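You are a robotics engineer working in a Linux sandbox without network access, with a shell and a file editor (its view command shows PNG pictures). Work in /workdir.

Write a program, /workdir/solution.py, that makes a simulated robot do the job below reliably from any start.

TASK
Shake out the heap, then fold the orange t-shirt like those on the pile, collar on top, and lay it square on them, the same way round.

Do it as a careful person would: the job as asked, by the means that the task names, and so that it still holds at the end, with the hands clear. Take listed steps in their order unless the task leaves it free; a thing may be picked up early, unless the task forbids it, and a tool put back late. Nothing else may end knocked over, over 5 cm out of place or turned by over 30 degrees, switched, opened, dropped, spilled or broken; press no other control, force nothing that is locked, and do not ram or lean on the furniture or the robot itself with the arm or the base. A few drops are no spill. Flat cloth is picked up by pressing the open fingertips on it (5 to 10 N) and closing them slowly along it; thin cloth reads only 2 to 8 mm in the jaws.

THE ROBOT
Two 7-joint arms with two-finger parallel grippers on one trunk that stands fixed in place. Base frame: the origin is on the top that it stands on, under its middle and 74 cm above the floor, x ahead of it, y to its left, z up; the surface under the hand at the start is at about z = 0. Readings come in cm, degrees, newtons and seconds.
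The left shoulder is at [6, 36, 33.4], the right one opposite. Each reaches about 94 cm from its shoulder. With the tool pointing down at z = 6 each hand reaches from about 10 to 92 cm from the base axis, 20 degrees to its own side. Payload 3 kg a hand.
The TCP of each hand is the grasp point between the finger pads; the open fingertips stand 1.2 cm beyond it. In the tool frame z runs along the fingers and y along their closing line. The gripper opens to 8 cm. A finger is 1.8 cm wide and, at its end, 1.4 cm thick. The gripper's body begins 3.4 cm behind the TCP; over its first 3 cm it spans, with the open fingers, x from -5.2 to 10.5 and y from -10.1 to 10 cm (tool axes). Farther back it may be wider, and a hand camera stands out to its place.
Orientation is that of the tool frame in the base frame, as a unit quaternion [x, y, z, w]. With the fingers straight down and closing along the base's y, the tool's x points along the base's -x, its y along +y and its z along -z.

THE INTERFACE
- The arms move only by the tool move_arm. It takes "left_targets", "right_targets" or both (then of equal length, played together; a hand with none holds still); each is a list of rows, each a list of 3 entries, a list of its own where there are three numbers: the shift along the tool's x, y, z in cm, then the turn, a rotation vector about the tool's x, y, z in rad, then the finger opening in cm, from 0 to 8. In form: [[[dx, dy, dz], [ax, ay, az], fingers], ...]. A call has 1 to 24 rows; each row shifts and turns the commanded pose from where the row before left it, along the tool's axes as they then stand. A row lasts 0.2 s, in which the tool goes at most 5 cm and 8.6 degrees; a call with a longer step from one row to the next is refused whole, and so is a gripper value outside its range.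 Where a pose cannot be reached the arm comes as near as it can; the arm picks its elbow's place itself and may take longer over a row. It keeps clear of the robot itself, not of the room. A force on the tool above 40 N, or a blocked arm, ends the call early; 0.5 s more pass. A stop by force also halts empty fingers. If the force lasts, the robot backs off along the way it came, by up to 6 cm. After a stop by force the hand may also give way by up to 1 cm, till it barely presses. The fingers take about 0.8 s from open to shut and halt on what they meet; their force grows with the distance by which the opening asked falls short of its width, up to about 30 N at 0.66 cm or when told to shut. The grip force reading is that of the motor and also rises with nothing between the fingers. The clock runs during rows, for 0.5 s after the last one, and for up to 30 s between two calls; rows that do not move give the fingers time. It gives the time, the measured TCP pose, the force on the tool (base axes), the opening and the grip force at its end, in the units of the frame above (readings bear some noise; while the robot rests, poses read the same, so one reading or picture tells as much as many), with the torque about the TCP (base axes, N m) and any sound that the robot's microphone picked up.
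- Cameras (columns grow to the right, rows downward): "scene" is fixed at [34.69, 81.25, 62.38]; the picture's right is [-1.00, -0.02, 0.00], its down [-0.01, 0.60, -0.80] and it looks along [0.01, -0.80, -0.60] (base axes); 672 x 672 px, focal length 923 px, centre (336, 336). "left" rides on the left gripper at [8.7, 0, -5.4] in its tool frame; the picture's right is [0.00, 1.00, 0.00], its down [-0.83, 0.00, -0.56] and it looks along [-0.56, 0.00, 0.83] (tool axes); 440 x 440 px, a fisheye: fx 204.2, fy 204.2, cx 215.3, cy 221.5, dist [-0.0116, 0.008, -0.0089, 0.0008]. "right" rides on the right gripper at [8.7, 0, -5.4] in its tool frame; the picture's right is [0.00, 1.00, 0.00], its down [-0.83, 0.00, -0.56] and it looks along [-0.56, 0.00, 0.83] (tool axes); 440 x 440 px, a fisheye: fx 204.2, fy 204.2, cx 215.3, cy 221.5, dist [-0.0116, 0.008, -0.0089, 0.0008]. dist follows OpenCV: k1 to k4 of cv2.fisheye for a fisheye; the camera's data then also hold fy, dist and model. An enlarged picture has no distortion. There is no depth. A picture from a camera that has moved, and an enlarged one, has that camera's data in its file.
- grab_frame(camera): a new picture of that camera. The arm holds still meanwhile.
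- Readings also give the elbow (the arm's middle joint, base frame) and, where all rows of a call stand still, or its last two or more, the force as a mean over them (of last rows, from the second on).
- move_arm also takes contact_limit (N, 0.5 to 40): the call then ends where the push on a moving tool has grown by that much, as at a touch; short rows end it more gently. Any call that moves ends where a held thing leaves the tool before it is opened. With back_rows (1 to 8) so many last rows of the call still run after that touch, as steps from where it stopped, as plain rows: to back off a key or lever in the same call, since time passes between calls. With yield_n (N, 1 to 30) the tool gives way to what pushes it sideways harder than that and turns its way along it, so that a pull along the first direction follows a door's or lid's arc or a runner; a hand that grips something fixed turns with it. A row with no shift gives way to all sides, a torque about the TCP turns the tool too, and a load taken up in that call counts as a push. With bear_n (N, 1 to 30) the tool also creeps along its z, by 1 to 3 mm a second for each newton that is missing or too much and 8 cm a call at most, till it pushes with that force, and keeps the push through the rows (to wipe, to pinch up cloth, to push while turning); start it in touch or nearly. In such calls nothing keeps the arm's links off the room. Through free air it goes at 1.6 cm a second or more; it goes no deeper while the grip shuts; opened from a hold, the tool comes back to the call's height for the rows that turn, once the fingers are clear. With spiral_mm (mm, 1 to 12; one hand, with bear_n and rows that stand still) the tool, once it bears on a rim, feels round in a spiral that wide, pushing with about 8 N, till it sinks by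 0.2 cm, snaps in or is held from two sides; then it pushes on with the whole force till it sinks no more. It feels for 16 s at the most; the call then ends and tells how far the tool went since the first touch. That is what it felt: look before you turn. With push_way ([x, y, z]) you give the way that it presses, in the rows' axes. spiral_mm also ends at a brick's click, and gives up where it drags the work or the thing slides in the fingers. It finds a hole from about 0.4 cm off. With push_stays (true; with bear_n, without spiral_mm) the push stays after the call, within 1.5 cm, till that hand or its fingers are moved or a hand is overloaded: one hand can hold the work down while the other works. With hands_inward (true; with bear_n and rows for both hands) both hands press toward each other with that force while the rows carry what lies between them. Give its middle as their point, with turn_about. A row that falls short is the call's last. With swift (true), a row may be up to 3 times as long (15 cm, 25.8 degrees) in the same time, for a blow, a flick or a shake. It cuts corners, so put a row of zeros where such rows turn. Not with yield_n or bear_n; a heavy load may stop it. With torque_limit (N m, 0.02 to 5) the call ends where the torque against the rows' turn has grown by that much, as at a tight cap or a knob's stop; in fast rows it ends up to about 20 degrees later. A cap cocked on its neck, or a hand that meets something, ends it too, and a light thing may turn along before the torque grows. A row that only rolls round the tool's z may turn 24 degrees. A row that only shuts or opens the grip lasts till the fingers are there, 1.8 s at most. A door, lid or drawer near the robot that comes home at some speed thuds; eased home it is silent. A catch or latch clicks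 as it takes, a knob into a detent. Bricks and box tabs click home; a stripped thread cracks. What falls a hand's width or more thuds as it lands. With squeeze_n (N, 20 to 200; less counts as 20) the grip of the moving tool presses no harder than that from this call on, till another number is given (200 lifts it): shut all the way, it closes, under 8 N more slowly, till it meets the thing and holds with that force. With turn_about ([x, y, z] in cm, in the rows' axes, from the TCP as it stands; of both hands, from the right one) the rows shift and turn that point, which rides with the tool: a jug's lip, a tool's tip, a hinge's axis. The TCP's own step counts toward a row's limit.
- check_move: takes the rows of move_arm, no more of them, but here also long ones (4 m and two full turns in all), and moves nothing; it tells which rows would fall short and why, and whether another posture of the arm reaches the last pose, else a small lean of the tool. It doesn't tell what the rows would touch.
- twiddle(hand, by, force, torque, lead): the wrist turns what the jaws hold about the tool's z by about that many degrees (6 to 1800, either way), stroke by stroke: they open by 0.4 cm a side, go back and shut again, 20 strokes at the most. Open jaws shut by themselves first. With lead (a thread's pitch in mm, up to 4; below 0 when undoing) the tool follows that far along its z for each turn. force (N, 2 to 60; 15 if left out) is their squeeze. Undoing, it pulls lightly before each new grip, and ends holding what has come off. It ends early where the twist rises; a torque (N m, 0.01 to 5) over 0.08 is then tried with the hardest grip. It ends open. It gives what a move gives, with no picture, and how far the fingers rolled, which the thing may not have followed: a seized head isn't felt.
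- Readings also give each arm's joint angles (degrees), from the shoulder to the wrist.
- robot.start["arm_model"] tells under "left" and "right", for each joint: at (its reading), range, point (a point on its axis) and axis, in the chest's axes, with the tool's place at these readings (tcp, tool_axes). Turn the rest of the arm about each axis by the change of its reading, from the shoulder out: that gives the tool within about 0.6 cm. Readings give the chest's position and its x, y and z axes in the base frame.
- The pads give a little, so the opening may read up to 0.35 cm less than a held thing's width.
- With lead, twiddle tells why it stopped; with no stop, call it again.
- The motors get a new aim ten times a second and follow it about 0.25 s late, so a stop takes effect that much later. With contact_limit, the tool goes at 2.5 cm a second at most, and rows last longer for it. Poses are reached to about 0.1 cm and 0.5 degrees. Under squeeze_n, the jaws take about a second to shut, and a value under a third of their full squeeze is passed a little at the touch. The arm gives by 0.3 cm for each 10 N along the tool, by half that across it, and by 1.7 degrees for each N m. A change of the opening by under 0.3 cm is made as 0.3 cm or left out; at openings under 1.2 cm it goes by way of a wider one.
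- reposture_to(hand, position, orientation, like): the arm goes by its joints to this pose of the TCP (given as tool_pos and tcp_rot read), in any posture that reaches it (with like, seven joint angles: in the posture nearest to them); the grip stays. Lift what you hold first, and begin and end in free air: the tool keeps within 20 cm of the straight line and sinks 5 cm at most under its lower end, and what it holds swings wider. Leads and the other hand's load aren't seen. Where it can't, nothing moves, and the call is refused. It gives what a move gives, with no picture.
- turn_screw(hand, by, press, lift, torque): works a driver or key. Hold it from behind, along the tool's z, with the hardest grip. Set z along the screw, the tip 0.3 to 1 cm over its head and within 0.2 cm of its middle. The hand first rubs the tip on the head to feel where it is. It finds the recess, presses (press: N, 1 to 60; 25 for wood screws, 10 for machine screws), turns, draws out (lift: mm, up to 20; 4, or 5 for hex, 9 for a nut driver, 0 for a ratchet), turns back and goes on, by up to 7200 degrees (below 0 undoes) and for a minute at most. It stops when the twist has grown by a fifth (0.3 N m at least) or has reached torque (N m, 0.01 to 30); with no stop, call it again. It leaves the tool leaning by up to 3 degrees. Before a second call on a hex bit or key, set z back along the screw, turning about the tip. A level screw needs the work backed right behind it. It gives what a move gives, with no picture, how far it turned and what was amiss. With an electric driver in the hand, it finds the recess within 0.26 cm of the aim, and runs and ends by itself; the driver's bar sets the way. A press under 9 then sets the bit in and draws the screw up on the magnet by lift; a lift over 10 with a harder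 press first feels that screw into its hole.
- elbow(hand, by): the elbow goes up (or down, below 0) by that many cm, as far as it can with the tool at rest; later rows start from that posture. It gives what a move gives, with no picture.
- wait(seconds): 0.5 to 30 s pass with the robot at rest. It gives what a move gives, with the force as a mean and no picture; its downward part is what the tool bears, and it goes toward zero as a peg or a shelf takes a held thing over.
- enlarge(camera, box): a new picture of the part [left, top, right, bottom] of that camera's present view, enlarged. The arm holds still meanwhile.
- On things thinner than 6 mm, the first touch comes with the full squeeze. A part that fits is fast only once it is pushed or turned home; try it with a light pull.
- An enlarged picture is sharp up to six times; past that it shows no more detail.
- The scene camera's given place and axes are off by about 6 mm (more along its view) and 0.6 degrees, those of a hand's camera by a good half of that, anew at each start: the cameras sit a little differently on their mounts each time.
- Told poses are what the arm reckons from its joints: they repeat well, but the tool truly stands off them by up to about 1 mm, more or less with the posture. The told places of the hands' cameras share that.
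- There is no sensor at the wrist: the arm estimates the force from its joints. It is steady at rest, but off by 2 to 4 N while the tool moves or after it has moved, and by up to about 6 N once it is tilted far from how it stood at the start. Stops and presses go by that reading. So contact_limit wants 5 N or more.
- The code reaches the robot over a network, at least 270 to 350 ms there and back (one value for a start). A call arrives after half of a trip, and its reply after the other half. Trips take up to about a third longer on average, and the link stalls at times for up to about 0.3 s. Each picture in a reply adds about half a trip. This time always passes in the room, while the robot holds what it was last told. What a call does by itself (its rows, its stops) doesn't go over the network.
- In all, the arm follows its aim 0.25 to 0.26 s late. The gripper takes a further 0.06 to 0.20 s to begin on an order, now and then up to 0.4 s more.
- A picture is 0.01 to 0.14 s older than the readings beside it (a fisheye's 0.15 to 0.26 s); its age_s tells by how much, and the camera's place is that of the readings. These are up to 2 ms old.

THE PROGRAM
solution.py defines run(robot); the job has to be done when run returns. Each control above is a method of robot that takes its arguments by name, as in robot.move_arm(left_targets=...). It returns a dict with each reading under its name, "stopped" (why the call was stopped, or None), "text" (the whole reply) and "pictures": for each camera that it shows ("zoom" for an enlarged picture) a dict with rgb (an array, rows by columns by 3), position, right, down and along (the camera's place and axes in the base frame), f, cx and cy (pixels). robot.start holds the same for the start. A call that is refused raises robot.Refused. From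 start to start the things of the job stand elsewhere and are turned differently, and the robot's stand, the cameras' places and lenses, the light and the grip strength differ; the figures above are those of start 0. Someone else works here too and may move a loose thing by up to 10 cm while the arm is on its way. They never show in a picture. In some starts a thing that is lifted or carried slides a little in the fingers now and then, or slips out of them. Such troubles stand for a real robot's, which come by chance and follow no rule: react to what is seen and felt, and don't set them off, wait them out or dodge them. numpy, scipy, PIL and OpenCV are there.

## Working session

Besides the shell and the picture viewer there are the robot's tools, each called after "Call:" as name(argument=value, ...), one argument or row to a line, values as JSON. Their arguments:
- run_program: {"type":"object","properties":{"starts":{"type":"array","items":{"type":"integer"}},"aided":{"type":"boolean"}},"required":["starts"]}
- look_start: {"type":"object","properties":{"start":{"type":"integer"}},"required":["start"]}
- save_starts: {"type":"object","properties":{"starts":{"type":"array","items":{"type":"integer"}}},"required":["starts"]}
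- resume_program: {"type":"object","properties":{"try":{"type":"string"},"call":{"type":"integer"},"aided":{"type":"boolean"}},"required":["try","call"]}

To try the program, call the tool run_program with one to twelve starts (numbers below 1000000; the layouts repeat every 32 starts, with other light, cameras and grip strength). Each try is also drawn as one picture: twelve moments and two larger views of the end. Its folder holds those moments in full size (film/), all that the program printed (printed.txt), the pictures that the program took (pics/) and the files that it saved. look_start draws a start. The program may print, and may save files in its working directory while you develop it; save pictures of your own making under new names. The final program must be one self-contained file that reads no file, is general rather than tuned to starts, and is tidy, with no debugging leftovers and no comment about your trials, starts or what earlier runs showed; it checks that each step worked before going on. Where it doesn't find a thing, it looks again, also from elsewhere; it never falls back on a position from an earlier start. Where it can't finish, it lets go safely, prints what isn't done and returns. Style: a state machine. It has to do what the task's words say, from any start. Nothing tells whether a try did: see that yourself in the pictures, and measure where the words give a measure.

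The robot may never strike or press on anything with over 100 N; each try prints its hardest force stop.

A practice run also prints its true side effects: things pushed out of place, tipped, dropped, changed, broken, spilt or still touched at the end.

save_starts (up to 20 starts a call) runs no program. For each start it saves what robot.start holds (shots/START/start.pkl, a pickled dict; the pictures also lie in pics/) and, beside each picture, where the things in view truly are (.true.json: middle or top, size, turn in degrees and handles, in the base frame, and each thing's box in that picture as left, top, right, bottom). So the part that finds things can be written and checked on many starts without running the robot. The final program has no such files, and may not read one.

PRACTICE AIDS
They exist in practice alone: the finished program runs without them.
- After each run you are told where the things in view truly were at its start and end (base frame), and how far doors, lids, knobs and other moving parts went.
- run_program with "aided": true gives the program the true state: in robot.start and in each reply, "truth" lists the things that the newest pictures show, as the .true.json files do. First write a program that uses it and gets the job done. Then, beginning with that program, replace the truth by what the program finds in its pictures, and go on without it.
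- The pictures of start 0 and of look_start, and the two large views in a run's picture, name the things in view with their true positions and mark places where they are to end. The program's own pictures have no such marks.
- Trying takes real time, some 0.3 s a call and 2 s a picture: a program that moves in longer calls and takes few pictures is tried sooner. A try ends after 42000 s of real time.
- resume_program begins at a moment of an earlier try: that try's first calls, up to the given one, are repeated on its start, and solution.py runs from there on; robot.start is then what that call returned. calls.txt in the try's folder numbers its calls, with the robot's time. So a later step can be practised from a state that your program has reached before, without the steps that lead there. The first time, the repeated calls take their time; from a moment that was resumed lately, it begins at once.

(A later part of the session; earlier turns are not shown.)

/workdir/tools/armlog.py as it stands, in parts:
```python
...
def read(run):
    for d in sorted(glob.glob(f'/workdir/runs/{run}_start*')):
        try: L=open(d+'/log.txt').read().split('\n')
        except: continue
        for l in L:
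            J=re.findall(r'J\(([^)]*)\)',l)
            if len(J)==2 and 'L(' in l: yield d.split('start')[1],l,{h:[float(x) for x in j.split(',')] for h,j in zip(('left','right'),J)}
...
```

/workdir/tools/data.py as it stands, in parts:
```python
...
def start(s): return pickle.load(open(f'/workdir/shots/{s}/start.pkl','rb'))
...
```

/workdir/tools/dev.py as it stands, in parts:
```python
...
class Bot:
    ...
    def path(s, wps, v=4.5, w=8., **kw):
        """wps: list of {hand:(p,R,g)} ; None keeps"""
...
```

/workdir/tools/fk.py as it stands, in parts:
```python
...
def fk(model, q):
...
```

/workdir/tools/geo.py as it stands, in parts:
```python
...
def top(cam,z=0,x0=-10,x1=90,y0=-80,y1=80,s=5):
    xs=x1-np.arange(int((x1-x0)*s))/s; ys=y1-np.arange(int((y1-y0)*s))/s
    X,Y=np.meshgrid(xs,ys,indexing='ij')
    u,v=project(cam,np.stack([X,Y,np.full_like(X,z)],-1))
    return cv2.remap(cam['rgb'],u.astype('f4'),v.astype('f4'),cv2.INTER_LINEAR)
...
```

```bash
cd /workdir; cat tools/hooks.py; cat tools/rows.py; sed -n 28,36p runs/025_start355/calls.txt | cut -c1-1500
```

```text
# ======== dev hooks
import pickle, os, re, sys, time, copy
np.set_printoptions(precision=1, suppress=True, linewidth=200)
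CFG = __CFG__
START = int(re.search(r'start(\d+)', os.getcwd()).group(1))
class Spy:
    def __init__(s, robot, n):
        s.r = robot; s.start = robot.start; s.Refused = robot.Refused; s.n = n; s.pics = []; s.tag = ''; s.t = 0; s.truth = None
    def __getattr__(s, name):
        def call(**kw):
            s.n += 1
            r = getattr(s.r, name)(**kw)
            s.t = r.get('time_s', s.t)
            for k, p in r.get('pictures', {}).items():
                s.truth = r.get('truth'); s.pics.append(dict(p, tag=s.tag, truth=s.truth, call=s.n, cam=kw.get('camera'), zoom=k == 'zoom'))
            if 'left_tool_pos' in r:
                extra = [k for k in r if 'short' in k or 'reach' in k or 'clear' in k or 'sound' in k or 'heard' in k]
                f = lambda v: ','.join('%.1f' % x for x in v)
                A = getattr(s, 'arms', None)
                open('log.txt', 'a').write(f"{s.n} {s.tag} {name} t={s.t} n={len(kw.get('left_targets') or kw.get('right_targets') or [])} " + ' '.join(
                    f"{h[0].upper()}({f(r[h+'_tool_pos'])}) g{r[h+'_finger_gap']} F({f(r[h+'_contact_force'])}) J({','.join('%.0f'%x for x in r[h+'_joint angles'][:6])})" for h in HANDS)
                    + f" {r['stopped'] or ''} {[(k, r[k]) for k in extra] or ''}\n")
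            return r
        return call
def say(*a):
    open('notes.txt', 'a').write(' '.join(str(x) for x in a) + '\n')
def shirt_truth(spy):
    for t in spy.truth or []:
        if t['name'].startswith('orange'): return t
class Stop(Exception): pass
def run(robot):
    res = CFG.get('resume')
    if res:
        d = pickle.load(open(f'/workdir/runs/{res[0]}/state{res[1]}.pkl', 'rb'))
        spy = Spy(robot, res[1]); now = robot.start; spy.start = d.pop('start'); job = Job(spy)
        first = d.pop('state'); job.arms.readings = d.pop('readings'); job.arms.aims = d.pop('aims'); job.room.__dict__.update(d.pop('room')); job.__dict__.update(thaw(d))
        job.room.pile = thaw(job.room.pile); job.arms.aims = thaw(job.arms.aims); first = CFG.get('first', first)
    else:
        spy = Spy(robot, 0); job = Job(spy); first = None
    t0 = time.time(); trail = []
    def wrap(name):
        inner = getattr(job, name)
        def state():
            spy.tag = name
            d = {k: freeze(v) for k, v in job.__dict__.items() if k not in ('arms', 'room') and not callable(v)}
            d.update(start=spy.start, state=name, readings=job.arms.readings, aims=freeze(job.arms.aims), room=freeze(job.room.__dict__))
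            pickle.dump(d, open(f'state{spy.n}.pkl', 'wb'))
            trail.append(f'{name}@{spy.n}')
            say('==', name, 'call', spy.n, 't', spy.t, 'real %.0f' % (time.time() - t0))
            if name in CFG.get('stop', ()) or sum(t.startswith(name + '@') for t in trail) > CFG.get('limit', {}).get(name, 99) or time.time() - t0 > CFG.get('real', 1e9): raise Stop
            try: return inner()
            except Trouble as e: say('   TROUBLE', e); raise
            finally:
                pickle.dump(spy.pics, open('pics.pkl', 'wb'))
                for k in ('ends', 'hem', 'spread', 'packet'):
                    if getattr(job, k, None) is not None and repr(getattr(job, k)) != seen.get(k): seen[k] = repr(getattr(job, k)); say('  ', k, re.sub(r'(\.\d\d)\d+', r'\1', seen[k]).replace('array', '').replace('np.float64', ''))
                t = shirt_truth(spy)
                if name == 'inspect_sides': say('   cuffs', [np.array(job.cuff(h)) for h in HANDS], 'over', [np.array(job.overhangs(h)).ravel() for h in HANDS])
                if name in ('inspect_packet', 'check') and job.packet: say('   excess %.1f' % job.packet.excess(job.shirt.outline), 'off', job.room.pile.local(job.packet.centre), 'turn %.1f' % (bearing(job.packet.forward) - bearing(job.room.pile.forward)), 'pile %.1f %.1f' % (job.room.pile.length, job.room.pile.width))
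                if t and name in job.LOOKING_STATES: say('   open', t['lies_open'], 'top', t['top_z'], 'neck', t.get('neck'))
        setattr(job, name, state)
    seen = {}
    for name in STATES: wrap(name)
    if 'setup' in globals(): setup(job, spy)
    try: job.run(first) if first else job.run()
    except Stop: pass
    print(' '.join(trail), 't', spy.t, 'real %.0f' % (time.time() - t0))
def freeze(v):
    if isinstance(v, dict): return {k: freeze(x) for k, x in v.items()}
    if type(v).__name__ == 'PlanView': return ('obj', 'PlanView', dict(origin=v.origin))
    if type(v).__name__ == 'Shape': return ('obj', 'Shape', freeze({k: (x.astype('f4') if k == 'depths' else x) for k, x in v.__dict__.items() if k not in ('mask',)}))
    if type(v).__name__ in ( 'Box', 'Aim', 'Hem', 'Spread'): return ('obj', type(v).__name__, freeze(v.__dict__))
    if isinstance(v, list): return [freeze(x) for x in v]
    return v
def thaw(v):
    if isinstance(v, dict): return {k: thaw(x) for k, x in v.items()}
    if isinstance(v, list): return [thaw(x) for x in v]
    if isinstance(v, tuple) and len(v) == 3 and isinstance(v[0], str) and v[0] == 'obj':
        o = object.__new__(globals()[v[1]]); o.__dict__.update(thaw(v[2])); return o
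    return v
STATES = ['survey', 'inspect', 'hang', 'shake_open', 'turn_over', 'inspect_sides', 'draw_sleeves', 'fold_side', 'fold_hem', 'inspect_packet', 'stack', 'check', 'recover', 'give_up']
# rows.py RUN [starts...] : one row of plan views (zoom pics) per start -> viz/a.png
import sys,glob,re,pickle,numpy as np,cv2
sys.path.insert(0,'/workdir/tools')
from geo import *
run=sys.argv[1]; starts=[int(a) for a in sys.argv[2:] if a.isdigit()]
opt=dict(a.split('=') for a in sys.argv[2:] if '=' in a)
s=float(opt.get('s',3.2)); tags=opt.get('tags','').split(',') if 'tags' in opt else None
x0,x1,y0,y1=[int(v) for v in opt.get('box','5,75,-35,50').split(',')]
z=float(opt.get('z',0.6)); per=int(opt.get('per',7))
dirs=sorted(glob.glob(f'/workdir/runs/{run}_start*'),key=lambda d:int(d.split('start')[1]))
rows=[]
for d in dirs:
    st=int(d.split('start')[1])
    if starts and st not in starts: continue
    try: P=pickle.load(open(d+'/pics.pkl','rb'))
    except Exception: continue
    ims=[]
    for k,p in enumerate(P):
        last=k+1==len(P) or P[k+1]['call']!=p['call']+1
        if not (p['zoom'] or (last and p['tag']!='survey' and opt.get('all'))): continue
        if tags and p['tag'] not in tags: continue
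        im=grid(top(p,z,x0,x1,y0,y1,s),x0,x1,y0,y1,s) if opt.get('grid','1')=='1' else top(p,z,x0,x1,y0,y1,s)
        cv2.putText(im,f"{st} {p['tag']}@{p['call']}",(3,im.shape[0]-6),0,0.5,(255,255,255),1)
        ims.append(im)
    ims=ims[int(opt.get('skip',0)):][:int(opt.get('n',99))]
    if opt.get('flow'): rows+=ims
    elif ims: rows.append(ims[-per:] if opt.get('tail') else ims[:per])
if opt.get('flow'): rows=[rows[i:i+per] for i in range(0,len(rows),per)]
n=max(map(len,rows)); blank=np.zeros_like(rows[0][0])
out=np.vstack([np.hstack(r+[blank]*(n-len(r))) for r in rows])
cv2.imwrite('/workdir/viz/a.png',out[...,::-1]);print(out.shape)
28 72.7 s move_arm
29 73.1 s grab_frame
30 73.8 s enlarge
31 79.0 s move_arm
32 81.8 s move_arm
33 85.3 s move_arm
34 86.6 s move_arm
35 89.5 s move_arm
36 93.1 s move_arm
```

```bash
cd /workdir; cat tools/fk.py; sed -n 1,30p tools/armlog.py; sed -n 1,12p runs/023_start320/notes.txt; grep -c . runs/023_start320/log.txt; grep -h "fold_across" runs/023_start320/log.txt | cut -c1-150 | head -5
```

```text
import numpy as np
from scipy.spatial.transform import Rotation as Ro
def fk(model, q):
    R=np.eye(3); t=np.zeros(3); pts=[]; axs=[]
    for a0,a,p,ax in zip(model['at'],q,model['point'],model['axis']):
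        p=np.array(p);ax=np.array(ax)/np.linalg.norm(ax)
        pts.append(R@p+t); axs.append(R@ax)
        Q=Ro.from_rotvec(ax*np.radians(a-a0)).as_matrix()
        t=R@(p-Q@p)+t; R=R@Q
    return np.array(pts)+[0,0,33.4], np.array(axs), R@np.array(model['tcp'])+t+[0,0,33.4], R@np.array(model['tool_axes']).T
import re,glob,pickle,numpy as np,sys
sys.path.insert(0,'/workdir/tools')
from fk import fk
np.set_printoptions(precision=1,suppress=True,linewidth=220)
M=pickle.load(open('/workdir/shots/0/start.pkl','rb'))['arm_model']
def seg(a,b,c,d):
    s=np.linspace(0,1,25)[:,None];P=a+s*(b-a);Q=c+s*(d-c);D=np.linalg.norm(P[:,None]-Q[None],axis=2);i,j=np.unravel_index(D.argmin(),D.shape);return D.min(),i/24,j/24
def chain(h,q):
    q=list(q)+[0]*(7-len(q));p,a,t,R=fk(M[h],q);w7=t-20.7*R[:,2]
    return np.array([p[0],p[3],p[4],w7,t])
def swivel(h,c):
    S,E,W=c[:3];ax=(W-S)/np.linalg.norm(W-S);sp=E-S-ax*((E-S)@ax);up=np.array([0,0,1.])-ax*ax[2];up/=np.linalg.norm(up);l=np.cross(up,ax)
    return np.degrees(np.arctan2(sp@l,sp@up))*(1 if h=='left' else -1)   # >0 outward
def read(run):
    for d in sorted(glob.glob(f'/workdir/runs/{run}_start*')):
        try: L=open(d+'/log.txt').read().split('\n')
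        except: continue
        for l in L:
            J=re.findall(r'J\(([^)]*)\)',l)
            if len(J)==2 and 'L(' in l: yield d.split('start')[1],l,{h:[float(x) for x in j.split(',')] for h,j in zip(('left','right'),J)}
N='UFWH'
if __name__=='__main__':
    best={}
    for st,l,J in read(sys.argv[1]):
        c={h:chain(h,J[h]) for h in J}
        D={N[i]+N[j]:seg(*c['left'][i:i+2],*c['right'][j:j+2]) for i in range(4) for j in range(4)}
        bad='meet' in l or 'blocked' in l
        if bad: print(st,l.split()[0],l.split()[1],'sw %.0f %.0f'%(swivel('left',c['left']),swivel('right',c['right'])),c['left'][-1],c['right'][-1],' '.join('%s %.1f(%.1f,%.1f)'%(k,*v) for k,v in sorted(D.items(),key=lambda kv:kv[1][0])[:4]),'|',re.findall(r"(left|right) hand|short by ([\d.]+)|(blocked[^;]*)",l)[:2])
        else:
            for k,v in D.items(): best.setdefault(''.join(sorted(k)),[]).append((round(v[0],1),st,l.split()[0]))
variant 0.5 14.5 2.0 3.0
== survey call 0 t 0 real 0
   open 0.21 top 10.6
== inspect call 5 t 4.9 real 18
   open 0.21 top 10.6
== hang call 8 t 9.2 real 30
   open 0.21 top 10.6
== inspect call 15 t 33.9 real 544
   ends ([[ 40.3,  24.8],
       [ 37.5, -20.3]])
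   open 0.39 top 4.1
== shake_open call 19 t 39.2 real 563
84
30 fold_across move_arm t=78.6 n=21 L(46.3,22.3,13.1) g3.5 F(-1.1,-0.3,0.7) J(30,2,-11,152,2,26) R(36.5,-2.0,12.9) g3.48 F(0.5,-0.5,0.9) J(78,8,-29,14
31 fold_across move_arm t=80.5 n=5 L(46.3,22.2,2.5) g3.5 F(-2.4,-1.0,-0.2) J(26,23,-6,143,26,25) R(36.6,-2.0,2.5) g3.48 F(0.6,-0.9,-0.2) J(82,28,-28,1
32 fold_across move_arm t=84.0 n=13 L(46.6,20.6,1.7) g0.3 F(0.6,0.2,-0.4) J(27,25,-5,141,26,24) R(38.1,-1.7,1.6) g0.45 F(-0.6,-1.2,1.5) J(80,31,-27,13
33 fold_across move_arm t=87.9 n=14 L(31.9,13.0,54.0) g0.3 F(-0.3,0.0,-1.4) J(41,-36,1,122,0,94) R(32.1,-11.4,54.0) g0.42 F(-0.7,0.1,-1.3) J(73,-37,-2
34 fold_across move_arm t=90.3 n=8 L(32.0,13.1,54.0) g0.3 F(-0.8,0.9,-3.1) J(41,-36,0,122,0,94) R(32.0,-11.3,54.0) g0.42 F(-0.1,0.2,-0.9) J(73,-37,-20
```

```bash
cd /workdir; cat > tools/pinches.py <<'E'
# pinches.py RUN.. : every pinch with its lean relative to the drift
import re,glob,pickle,numpy as np,sys
sys.path.insert(0,'/workdir/tools')
from fk import fk
M=pickle.load(open('/workdir/shots/0/start.pkl','rb'))['arm_model']
out=[]
for run in [a for a in sys.argv[1:] if a[0].isdigit()]:
  for d in sorted(glob.glob(f'/workdir/runs/{run}_start*')):
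    try: L=open(d+'/log.txt').read().split('\n')
    except: continue
    prev=None
    for l in L:
        m=re.findall(r'([LR])\(([^)]*)\) g([\d.]+) F\(([^)]*)\) J\(([^)]*)\)',l)
        if len(m)<2: continue
        cur={h:(np.array([float(x) for x in p.split(',')]),float(g),[float(x) for x in J.split(',')]) for h,p,g,F,J in m}
        if prev:
            for h in 'LR':
                if prev[h][1]>2.8 and cur[h][1]<1.4 and cur[h][0][2]<9:
                    R=fk(M['left' if h=='L' else 'right'],cur[h][2]+[0])[3]; up=-R[:,2]
                    dp=cur[h][0]-prev[h][0]; dr=dp[:2]-up[:2]/up[2]*dp[2]; u=dr/np.linalg.norm(dr)
                    al=np.degrees(np.arcsin(up[:2]@u)); ac=np.degrees(np.arcsin(up[:2]@[-u[1],u[0]]))
                    out.append((l.split()[1],h,d.split('/')[-1],l.split()[0],cur[h][0],np.linalg.norm(dr),np.degrees(np.arctan2(u[1],u[0])),al,ac,cur[h][1],'STOP' if 'stopped' in l else ''))
        prev=cur
want=[a for a in sys.argv[1:] if not a[0].isdigit()]
for o in sorted(out,key=lambda o:(o[0],o[1],o[8])):
    if want and o[0] not in want: continue
    print('%-11s %s %s %3s (%5.1f,%5.1f,%.1f) drift %.1f @%4.0f along %3.0f across %3.0f gap %.2f %s'%(*o[:4],*o[4],*o[5:]))
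E
python3 tools/pinches.py 021 023 025 turn_over fold_across
```

```text
fold_across L 023_start329  33 ( 22.2, 14.3,1.9) drift 1.2 @ -35 along  -4 across -28 gap 0.35 STOP
fold_across L 023_start330  33 ( 24.6, 13.3,1.7) drift 0.7 @ -32 along  -6 across -28 gap 0.97 STOP
fold_across L 023_start331  33 ( 19.6, 14.1,1.9) drift 1.6 @ -31 along  -2 across -24 gap 0.23 
fold_across L 023_start330 131 ( 25.9, 13.8,1.8) drift 1.6 @ -23 along  -6 across -24 gap 0.15 
fold_across L 023_start338  44 ( 20.3, 11.8,1.9) drift 1.4 @ -32 along  -5 across -21 gap 0.46 
fold_across L 023_start327  68 ( 56.3, 17.9,1.7) drift 1.5 @-124 along  -3 across -14 gap 0.25 
fold_across L 023_start334 114 ( 60.2, 21.0,1.5) drift 1.5 @-129 along  -1 across   1 gap 0.26 
fold_across L 023_start342  32 ( 46.7, 17.9,1.7) drift 1.6 @ -58 along   2 across  11 gap 0.40 
fold_across L 023_start320  32 ( 46.6, 20.6,1.7) drift 1.6 @ -74 along  -2 across  11 gap 0.30 
fold_across L 023_start334  33 ( 49.0, 20.5,1.6) drift 1.7 @ -67 along  -0 across  12 gap 0.31 
fold_across L 023_start327  33 ( 30.2, 11.0,1.7) drift 1.3 @ -52 along  -3 across  20 gap 0.22 
fold_across L 023_start323  32 ( 34.0, 11.7,1.8) drift 1.6 @ -47 along  -1 across  21 gap 0.22 
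fold_across L 023_start336  31 ( 32.6, 16.3,1.8) drift 1.6 @ -41 along   2 across  22 gap 0.23 STOP
fold_across L 023_start349  32 ( 26.2, 17.9,2.0) drift 1.7 @ -68 along  -6 across  24 gap 0.00 
fold_across L 023_start349  41 ( 26.4, 17.8,1.9) drift 1.5 @ -63 along  -5 across  24 gap 0.23 
fold_across L 023_start350  33 ( 21.0, 16.7,1.7) drift 1.3 @ -39 along  -1 across  32 gap 0.32 STOP
fold_across R 023_start330  33 ( 24.8,-14.5,1.7) drift 0.6 @  52 along  -4 across -28 gap 0.89 STOP
fold_across R 023_start331  33 ( 20.6,-12.2,1.9) drift 1.5 @  61 along  -3 across -25 gap 0.30 
fold_across R 023_start330 131 ( 26.2,-12.8,1.9) drift 1.7 @  59 along  -3 across -25 gap 0.29 
fold_across R 023_start329  33 ( 21.8,-12.5,1.8) drift 1.1 @  50 along   1 across -24 gap 0.33 STOP
fold_across R 023_start323  32 ( 35.2,-13.5,1.7) drift 1.7 @  59 along  -5 across -21 gap 0.36 
fold_across R 023_start327  33 ( 31.9,-14.2,1.8) drift 1.5 @  55 along   1 across -18 gap 0.28 
fold_across R 023_start334 114 ( 35.2, 17.4,1.6) drift 1.4 @ -32 along  -2 across  -6 gap 0.27 
fold_across R 023_start342  32 ( 41.5, -8.1,1.6) drift 1.6 @  25 along  -1 across  11 gap 0.33 
fold_across R 023_start320  32 ( 38.1, -1.7,1.6) drift 1.5 @  18 along  -2 across  12 gap 0.45 
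fold_across R 023_start334  33 ( 41.7, -3.6,1.6) drift 1.7 @  24 along  -0 across  12 gap 0.40 
fold_across R 023_start349  32 ( 23.4, -8.1,1.7) drift 1.6 @  34 along   0 across  18 gap 0.35 
fold_across R 023_start349  41 ( 24.1, -7.9,1.8) drift 1.6 @  34 along   0 across  18 gap 0.39 
fold_across R 023_start336  31 ( 35.3, -9.8,1.7) drift 1.6 @  42 along  -1 across  21 gap 0.42 STOP
fold_across R 023_start350  33 ( 23.9, -8.8,1.7) drift 1.3 @  49 along   1 across  21 gap 0.42 STOP
fold_across R 023_start327  68 ( 57.8,-10.6,2.1) drift 1.3 @ 129 along   5 across  22 gap 0.28 
fold_across R 023_start338  44 ( 19.6,-15.7,2.0) drift 1.7 @  37 along  -4 across  28 gap 0.25 
turn_over   L 025_start382  75 ( 20.1, 19.6,1.8) drift 1.6 @ -22 along  -9 across -41 gap 0.17 
turn_over   L 025_start382  64 ( 20.3, 19.0,2.0) drift 1.4 @ -23 along  -5 across -40 gap 0.17 
turn_over   L 025_start363  34 ( 21.5, 14.2,1.9) drift 1.5 @ -28 along  -4 across -32 gap 0.27 
turn_over   L 025_start359  34 ( 32.0, 11.9,1.8) drift 1.6 @ -34 along  -1 across -25 gap 0.18 
turn_over   L 025_start362  32 ( 25.6, 12.5,1.8) drift 1.5 @ -33 along  -3 across -24 gap 0.12 
turn_over   L 025_start352  46 ( 56.8, 13.7,1.7) drift 1.6 @-126 along  -3 across -21 gap 0.38 
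turn_over   L 025_start362  66 ( 52.1, 13.6,2.0) drift 1.4 @-129 along   9 across -18 gap 0.17 
turn_over   L 025_start362  51 ( 50.1, 12.1,1.7) drift 1.6 @-131 along   3 across -11 gap 0.32 
turn_over   L 025_start363  73 ( 40.2, 12.0,2.4) drift 1.6 @-126 along   6 across  -4 gap 0.30 
turn_over   L 025_start363  50 ( 40.1, 12.5,1.9) drift 1.6 @-128 along   0 across  -0 gap 0.24 
turn_over   L 025_start353  58 ( 54.3, 12.0,1.7) drift 1.6 @-128 along  -1 across  -0 gap 0.22 
turn_over   L 025_start374  47 ( 59.7, 12.1,2.0) drift 1.6 @-135 along   1 across   0 gap 0.51 
turn_over   L 025_start363  62 ( 40.0, 12.0,3.1) drift 1.6 @-130 along   1 across   5 gap 0.32 
turn_over   L 025_start382  86 ( 44.4, 25.3,1.9) drift 1.6 @-130 along   1 across   7 gap 0.42 
turn_over   L 025_start374  35 ( 50.6, 18.5,1.7) drift 1.6 @ -71 along  -2 across  10 gap 0.31 
turn_over   L 025_start352  32 ( 45.7, 16.8,1.7) drift 1.5 @ -65 along  -1 across  11 gap 0.34 
turn_over   L 025_start355  60 ( 40.5, 15.3,1.7) drift 1.8 @ -49 along   2 across  18 gap 0.00 
turn_over   L 025_start355  50 ( 40.8, 15.3,1.7) drift 1.6 @ -55 along   1 across  18 gap 0.00 
turn_over   L 025_start355  41 ( 40.8, 15.2,1.7) drift 1.5 @ -56 along  -0 across  18 gap 0.00 
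turn_over   L 025_start355  33 ( 41.0, 15.2,1.7) drift 1.8 @ -58 along  -0 across  18 gap 0.00 
turn_over   L 025_start355  69 ( 40.1, 15.3,1.8) drift 1.7 @ -59 along  -0 across  19 gap 0.00 
turn_over   L 025_start366  34 ( 36.5, 14.4,1.7) drift 1.6 @ -50 along  -3 across  21 gap 0.00 
turn_over   L 025_start368  43 ( 32.1, 17.7,1.8) drift 1.5 @ -52 along  -3 across  21 gap 0.42 
turn_over   L 025_start366  45 ( 36.4, 14.1,1.8) drift 1.5 @ -52 along  -2 across  21 gap 0.23 
turn_over   L 025_start353  45 ( 29.7, 12.6,1.8) drift 1.5 @ -48 along  -2 across  21 gap 0.48 
turn_over   L 025_start361  42 ( 27.9, 16.9,2.2) drift 1.7 @ -63 along  -5 across  24 gap 0.00 
turn_over   L 025_start361  33 ( 27.9, 17.0,2.1) drift 1.6 @ -65 along  -8 across  31 gap 0.07 
turn_over   L 025_start361  52 ( 27.9, 17.0,2.3) drift 1.6 @ -64 along  -7 across  31 gap 0.00 
turn_over   L 025_start382  33 ( 22.5, 21.0,1.9) drift 1.7 @ -64 along -14 across  46 gap 0.00 
turn_over   L 025_start382  54 ( 21.9, 20.2,1.9) drift 1.7 @ -60 along -12 across  47 gap 0.00 
turn_over   L 025_start382  44 ( 22.5, 20.5,1.9) drift 1.6 @ -58 along -10 across  48 gap 0.00 
turn_over   R 025_start363  34 ( 23.2,-11.8,1.9) drift 1.6 @  60 along  -6 across -38 gap 0.32 
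turn_over   R 025_start361  52 ( 26.4, -9.3,1.9) drift 1.7 @  51 along  -3 across -29 gap 0.33 
turn_over   R 025_start362  32 ( 27.9,-14.0,1.9) drift 1.5 @  58 along  -3 across -25 gap 0.38 
turn_over   R 025_start353  45 ( 30.9,-14.0,1.8) drift 1.6 @  54 along  -3 across -21 gap 0.26 
turn_over   R 025_start355  69 ( 38.5,-10.7,1.8) drift 1.5 @  54 along  -3 across -21 gap 0.38 
turn_over   R 025_start382  64 ( 25.1, -6.2,1.8) drift 1.5 @  63 along  -2 across -18 gap 0.40 
turn_over   R 025_start359  34 ( 34.7,-13.7,1.7) drift 1.5 @  61 along  -2 across -18 gap 0.48 
turn_over   R 025_start355  60 ( 38.9,-10.5,1.6) drift 1.6 @  47 along  -0 across -15 gap 0.40 
turn_over   R 025_start355  41 ( 38.9,-10.7,1.6) drift 1.6 @  47 along   0 across -15 gap 0.35 
turn_over   R 025_start355  50 ( 39.0,-10.5,1.7) drift 1.8 @  49 along  -1 across -14 gap 0.30 
turn_over   R 025_start355  33 ( 38.5,-11.6,1.7) drift 1.5 @  45 along  -1 across -13 gap 0.33 
turn_over   R 025_start374  47 ( 58.7,-11.9,1.4) drift 1.6 @ 135 along   0 across  -0 gap 0.31 
turn_over   R 025_start352  32 ( 40.4, -7.1,1.7) drift 1.7 @  30 along   0 across  11 gap 0.36 
turn_over   R 025_start374  35 ( 42.8, -3.8,1.6) drift 1.5 @  27 along   0 across  12 gap 0.43 
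turn_over   R 025_start382  75 ( 24.3, -5.9,1.7) drift 1.8 @  47 along   1 across  14 gap 0.40 
turn_over   R 025_start366  34 ( 38.0,-11.6,1.7) drift 1.5 @  44 along  -1 across  14 gap 0.38 
turn_over   R 025_start366  45 ( 38.9,-10.8,1.7) drift 1.6 @  45 along  -0 across  14 gap 0.42 
turn_over   R 025_start362  66 ( 51.0,-12.8,1.7) drift 1.6 @ 130 along  -1 across  14 gap 0.43 
turn_over   R 025_start382  86 ( 45.8, -0.7,2.0) drift 1.5 @ 139 along   8 across  14 gap 0.42 
turn_over   R 025_start368  43 ( 32.9, -8.9,1.8) drift 1.6 @  39 along  -3 across  21 gap 0.42 
turn_over   R 025_start382  33 ( 24.1, -5.8,1.8) drift 1.5 @  44 along   0 across  21 gap 0.27 
turn_over   R 025_start382  44 ( 24.3, -5.2,1.7) drift 1.6 @  42 along  -5 across  24 gap 0.34 
turn_over   R 025_start382  54 ( 24.4, -4.8,1.8) drift 1.7 @  41 along  -5 across  24 gap 0.30 
turn_over   R 025_start361  33 ( 25.2, -9.5,1.9) drift 1.6 @  33 along  -2 across  25 gap 0.18 
turn_over   R 025_start361  42 ( 25.5, -9.5,1.9) drift 1.6 @  30 along  -3 across  25 gap 0.26 
turn_over   R 025_start352  46 ( 57.1,-12.3,1.8) drift 1.6 @ 126 along  -4 across  27 gap 0.53 
turn_over   R 025_start362  51 ( 51.8,-14.7,1.9) drift 1.6 @ 126 along  -2 across  31 gap 0.32 
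turn_over   R 025_start353  58 ( 56.5,-14.5,2.1) drift 1.6 @ 127 along   6 across  33 gap 0.22 
turn_over   R 025_start363  50 ( 41.5,-15.3,5.7) drift 1.3 @ 118 along  10 across  52 gap 0.00 
turn_over   R 025_start363  62 ( 41.5,-15.5,5.9) drift 1.3 @ 118 along   9 across  53 gap 0.00 
turn_over   R 025_start363  73 ( 41.9,-15.3,5.6) drift 1.4 @ 111 along   4 across  53 gap 0.00 
```

```bash
cd /workdir; cat > tools/corner.py <<'E'
# corner.py RUNDIR:picidx:x,y ... : close plan views
import sys,pickle,numpy as np,cv2
sys.path.insert(0,'/workdir/tools')
from geo import *
ims=[]
for a in sys.argv[1:]:
    d,call,xy=a.split(':'); x,y=[float(v) for v in xy.split(',')[:2]]; r=float((xy.split(',')+[7])[2])
    P=pickle.load(open(f'/workdir/runs/{d}/pics.pkl','rb')); p=[q for q in P if q['call']<=int(call)][-1]
    s=150/r; im=top(p,0.5,x-r,x+r,y-r,y+r,s)[:300,:300].astype('f4'); 
    g=im[...,0]; m=im[...,0]>1.5*im[...,1]; lo,hi=np.percentile(g[m],[1,99.5]); im=np.where(m[...,None],np.clip((g-lo)/(hi-lo)*200+55,0,255)[...,None]*[1,.6,.3],im*.6).astype('u1').copy()
    im=cv2.resize(im,(300,300)); cv2.drawMarker(im,(150,150),(255,255,255),0,10)
    cv2.putText(im,f"{d[-3:]}@{p['call']}",(3,292),0,0.5,(255,255,255),1); ims.append(im)
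while len(ims)%5: ims.append(ims[0]*0)
cv2.imwrite('/workdir/viz/a.png',np.vstack([np.hstack(ims[i:i+5]) for i in range(0,len(ims),5)])[...,::-1])
E
python3 tools/corner.py 025_start355:30:41,15.2 025_start355:38:40.8,15.2 025_start355:46:40.8,15.3 025_start355:66:40.1,15.3 025_start355:30:38.5,-11.6 025_start361:30:27.9,17 025_start361:38:27.9,17 025_start361:48:27.9,17 025_start361:54:27.9,17 025_start361:30:25.2,-9.5 025_start366:31:36.5,14.4 025_start366:42:36.4,14.1 025_start382:29:22.5,21 025_start382:39:22.5,20.5 025_start368:40:32.1,17.7; cat tools/geo.py | head -30
```

```text
import numpy as np, cv2
def project(cam,P):
    P=np.asarray(P,float)-np.asarray(cam['position'])
    x=P@np.asarray(cam['right']);y=P@np.asarray(cam['down']);z=P@np.asarray(cam['along'])
    if cam.get('model')=='fisheye':
        r=np.hypot(x,y)+1e-9;th=np.arctan2(r,z);k=cam['dist'];t2=th*th
        d=th*(1+t2*(k[0]+t2*(k[1]+t2*(k[2]+t2*k[3]))))
        u=cam['cx']+cam['f']*d*x/r;v=cam['cy']+cam['fy']*d*y/r
        bad=th>1.12
    else:
        u=cam['cx']+cam['f']*x/z;v=cam['cy']+cam['f']*y/z;bad=z<=0
    return np.where(bad,-1000,u),np.where(bad,-1000,v)
def top(cam,z=0,x0=-10,x1=90,y0=-80,y1=80,s=5):
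    xs=x1-np.arange(int((x1-x0)*s))/s; ys=y1-np.arange(int((y1-y0)*s))/s
    X,Y=np.meshgrid(xs,ys,indexing='ij')
    u,v=project(cam,np.stack([X,Y,np.full_like(X,z)],-1))
    return cv2.remap(cam['rgb'],u.astype('f4'),v.astype('f4'),cv2.INTER_LINEAR)
def grid(im,x0=-10,x1=90,y0=-80,y1=80,s=5,step=10):
    im=im.copy()
    for x in range(int(np.ceil(x0/step))*step,int(x1)+1,step):
        r=int((x1-x)*s);cv2.line(im,(0,r),(12,r),(255,255,0),1);cv2.putText(im,str(x),(14,r+4),0,0.4,(255,255,0),1)
        for y in range(int(np.ceil(y0/step))*step,int(y1)+1,step):
            cv2.drawMarker(im,(int((y1-y)*s),r),(255,255,0),cv2.MARKER_CROSS,5)
    for y in range(int(np.ceil(y0/step))*step,int(y1)+1,step):
        c=int((y1-y)*s);cv2.putText(im,str(y),(c-8,12),0,0.4,(255,255,0),1)
    return im
```

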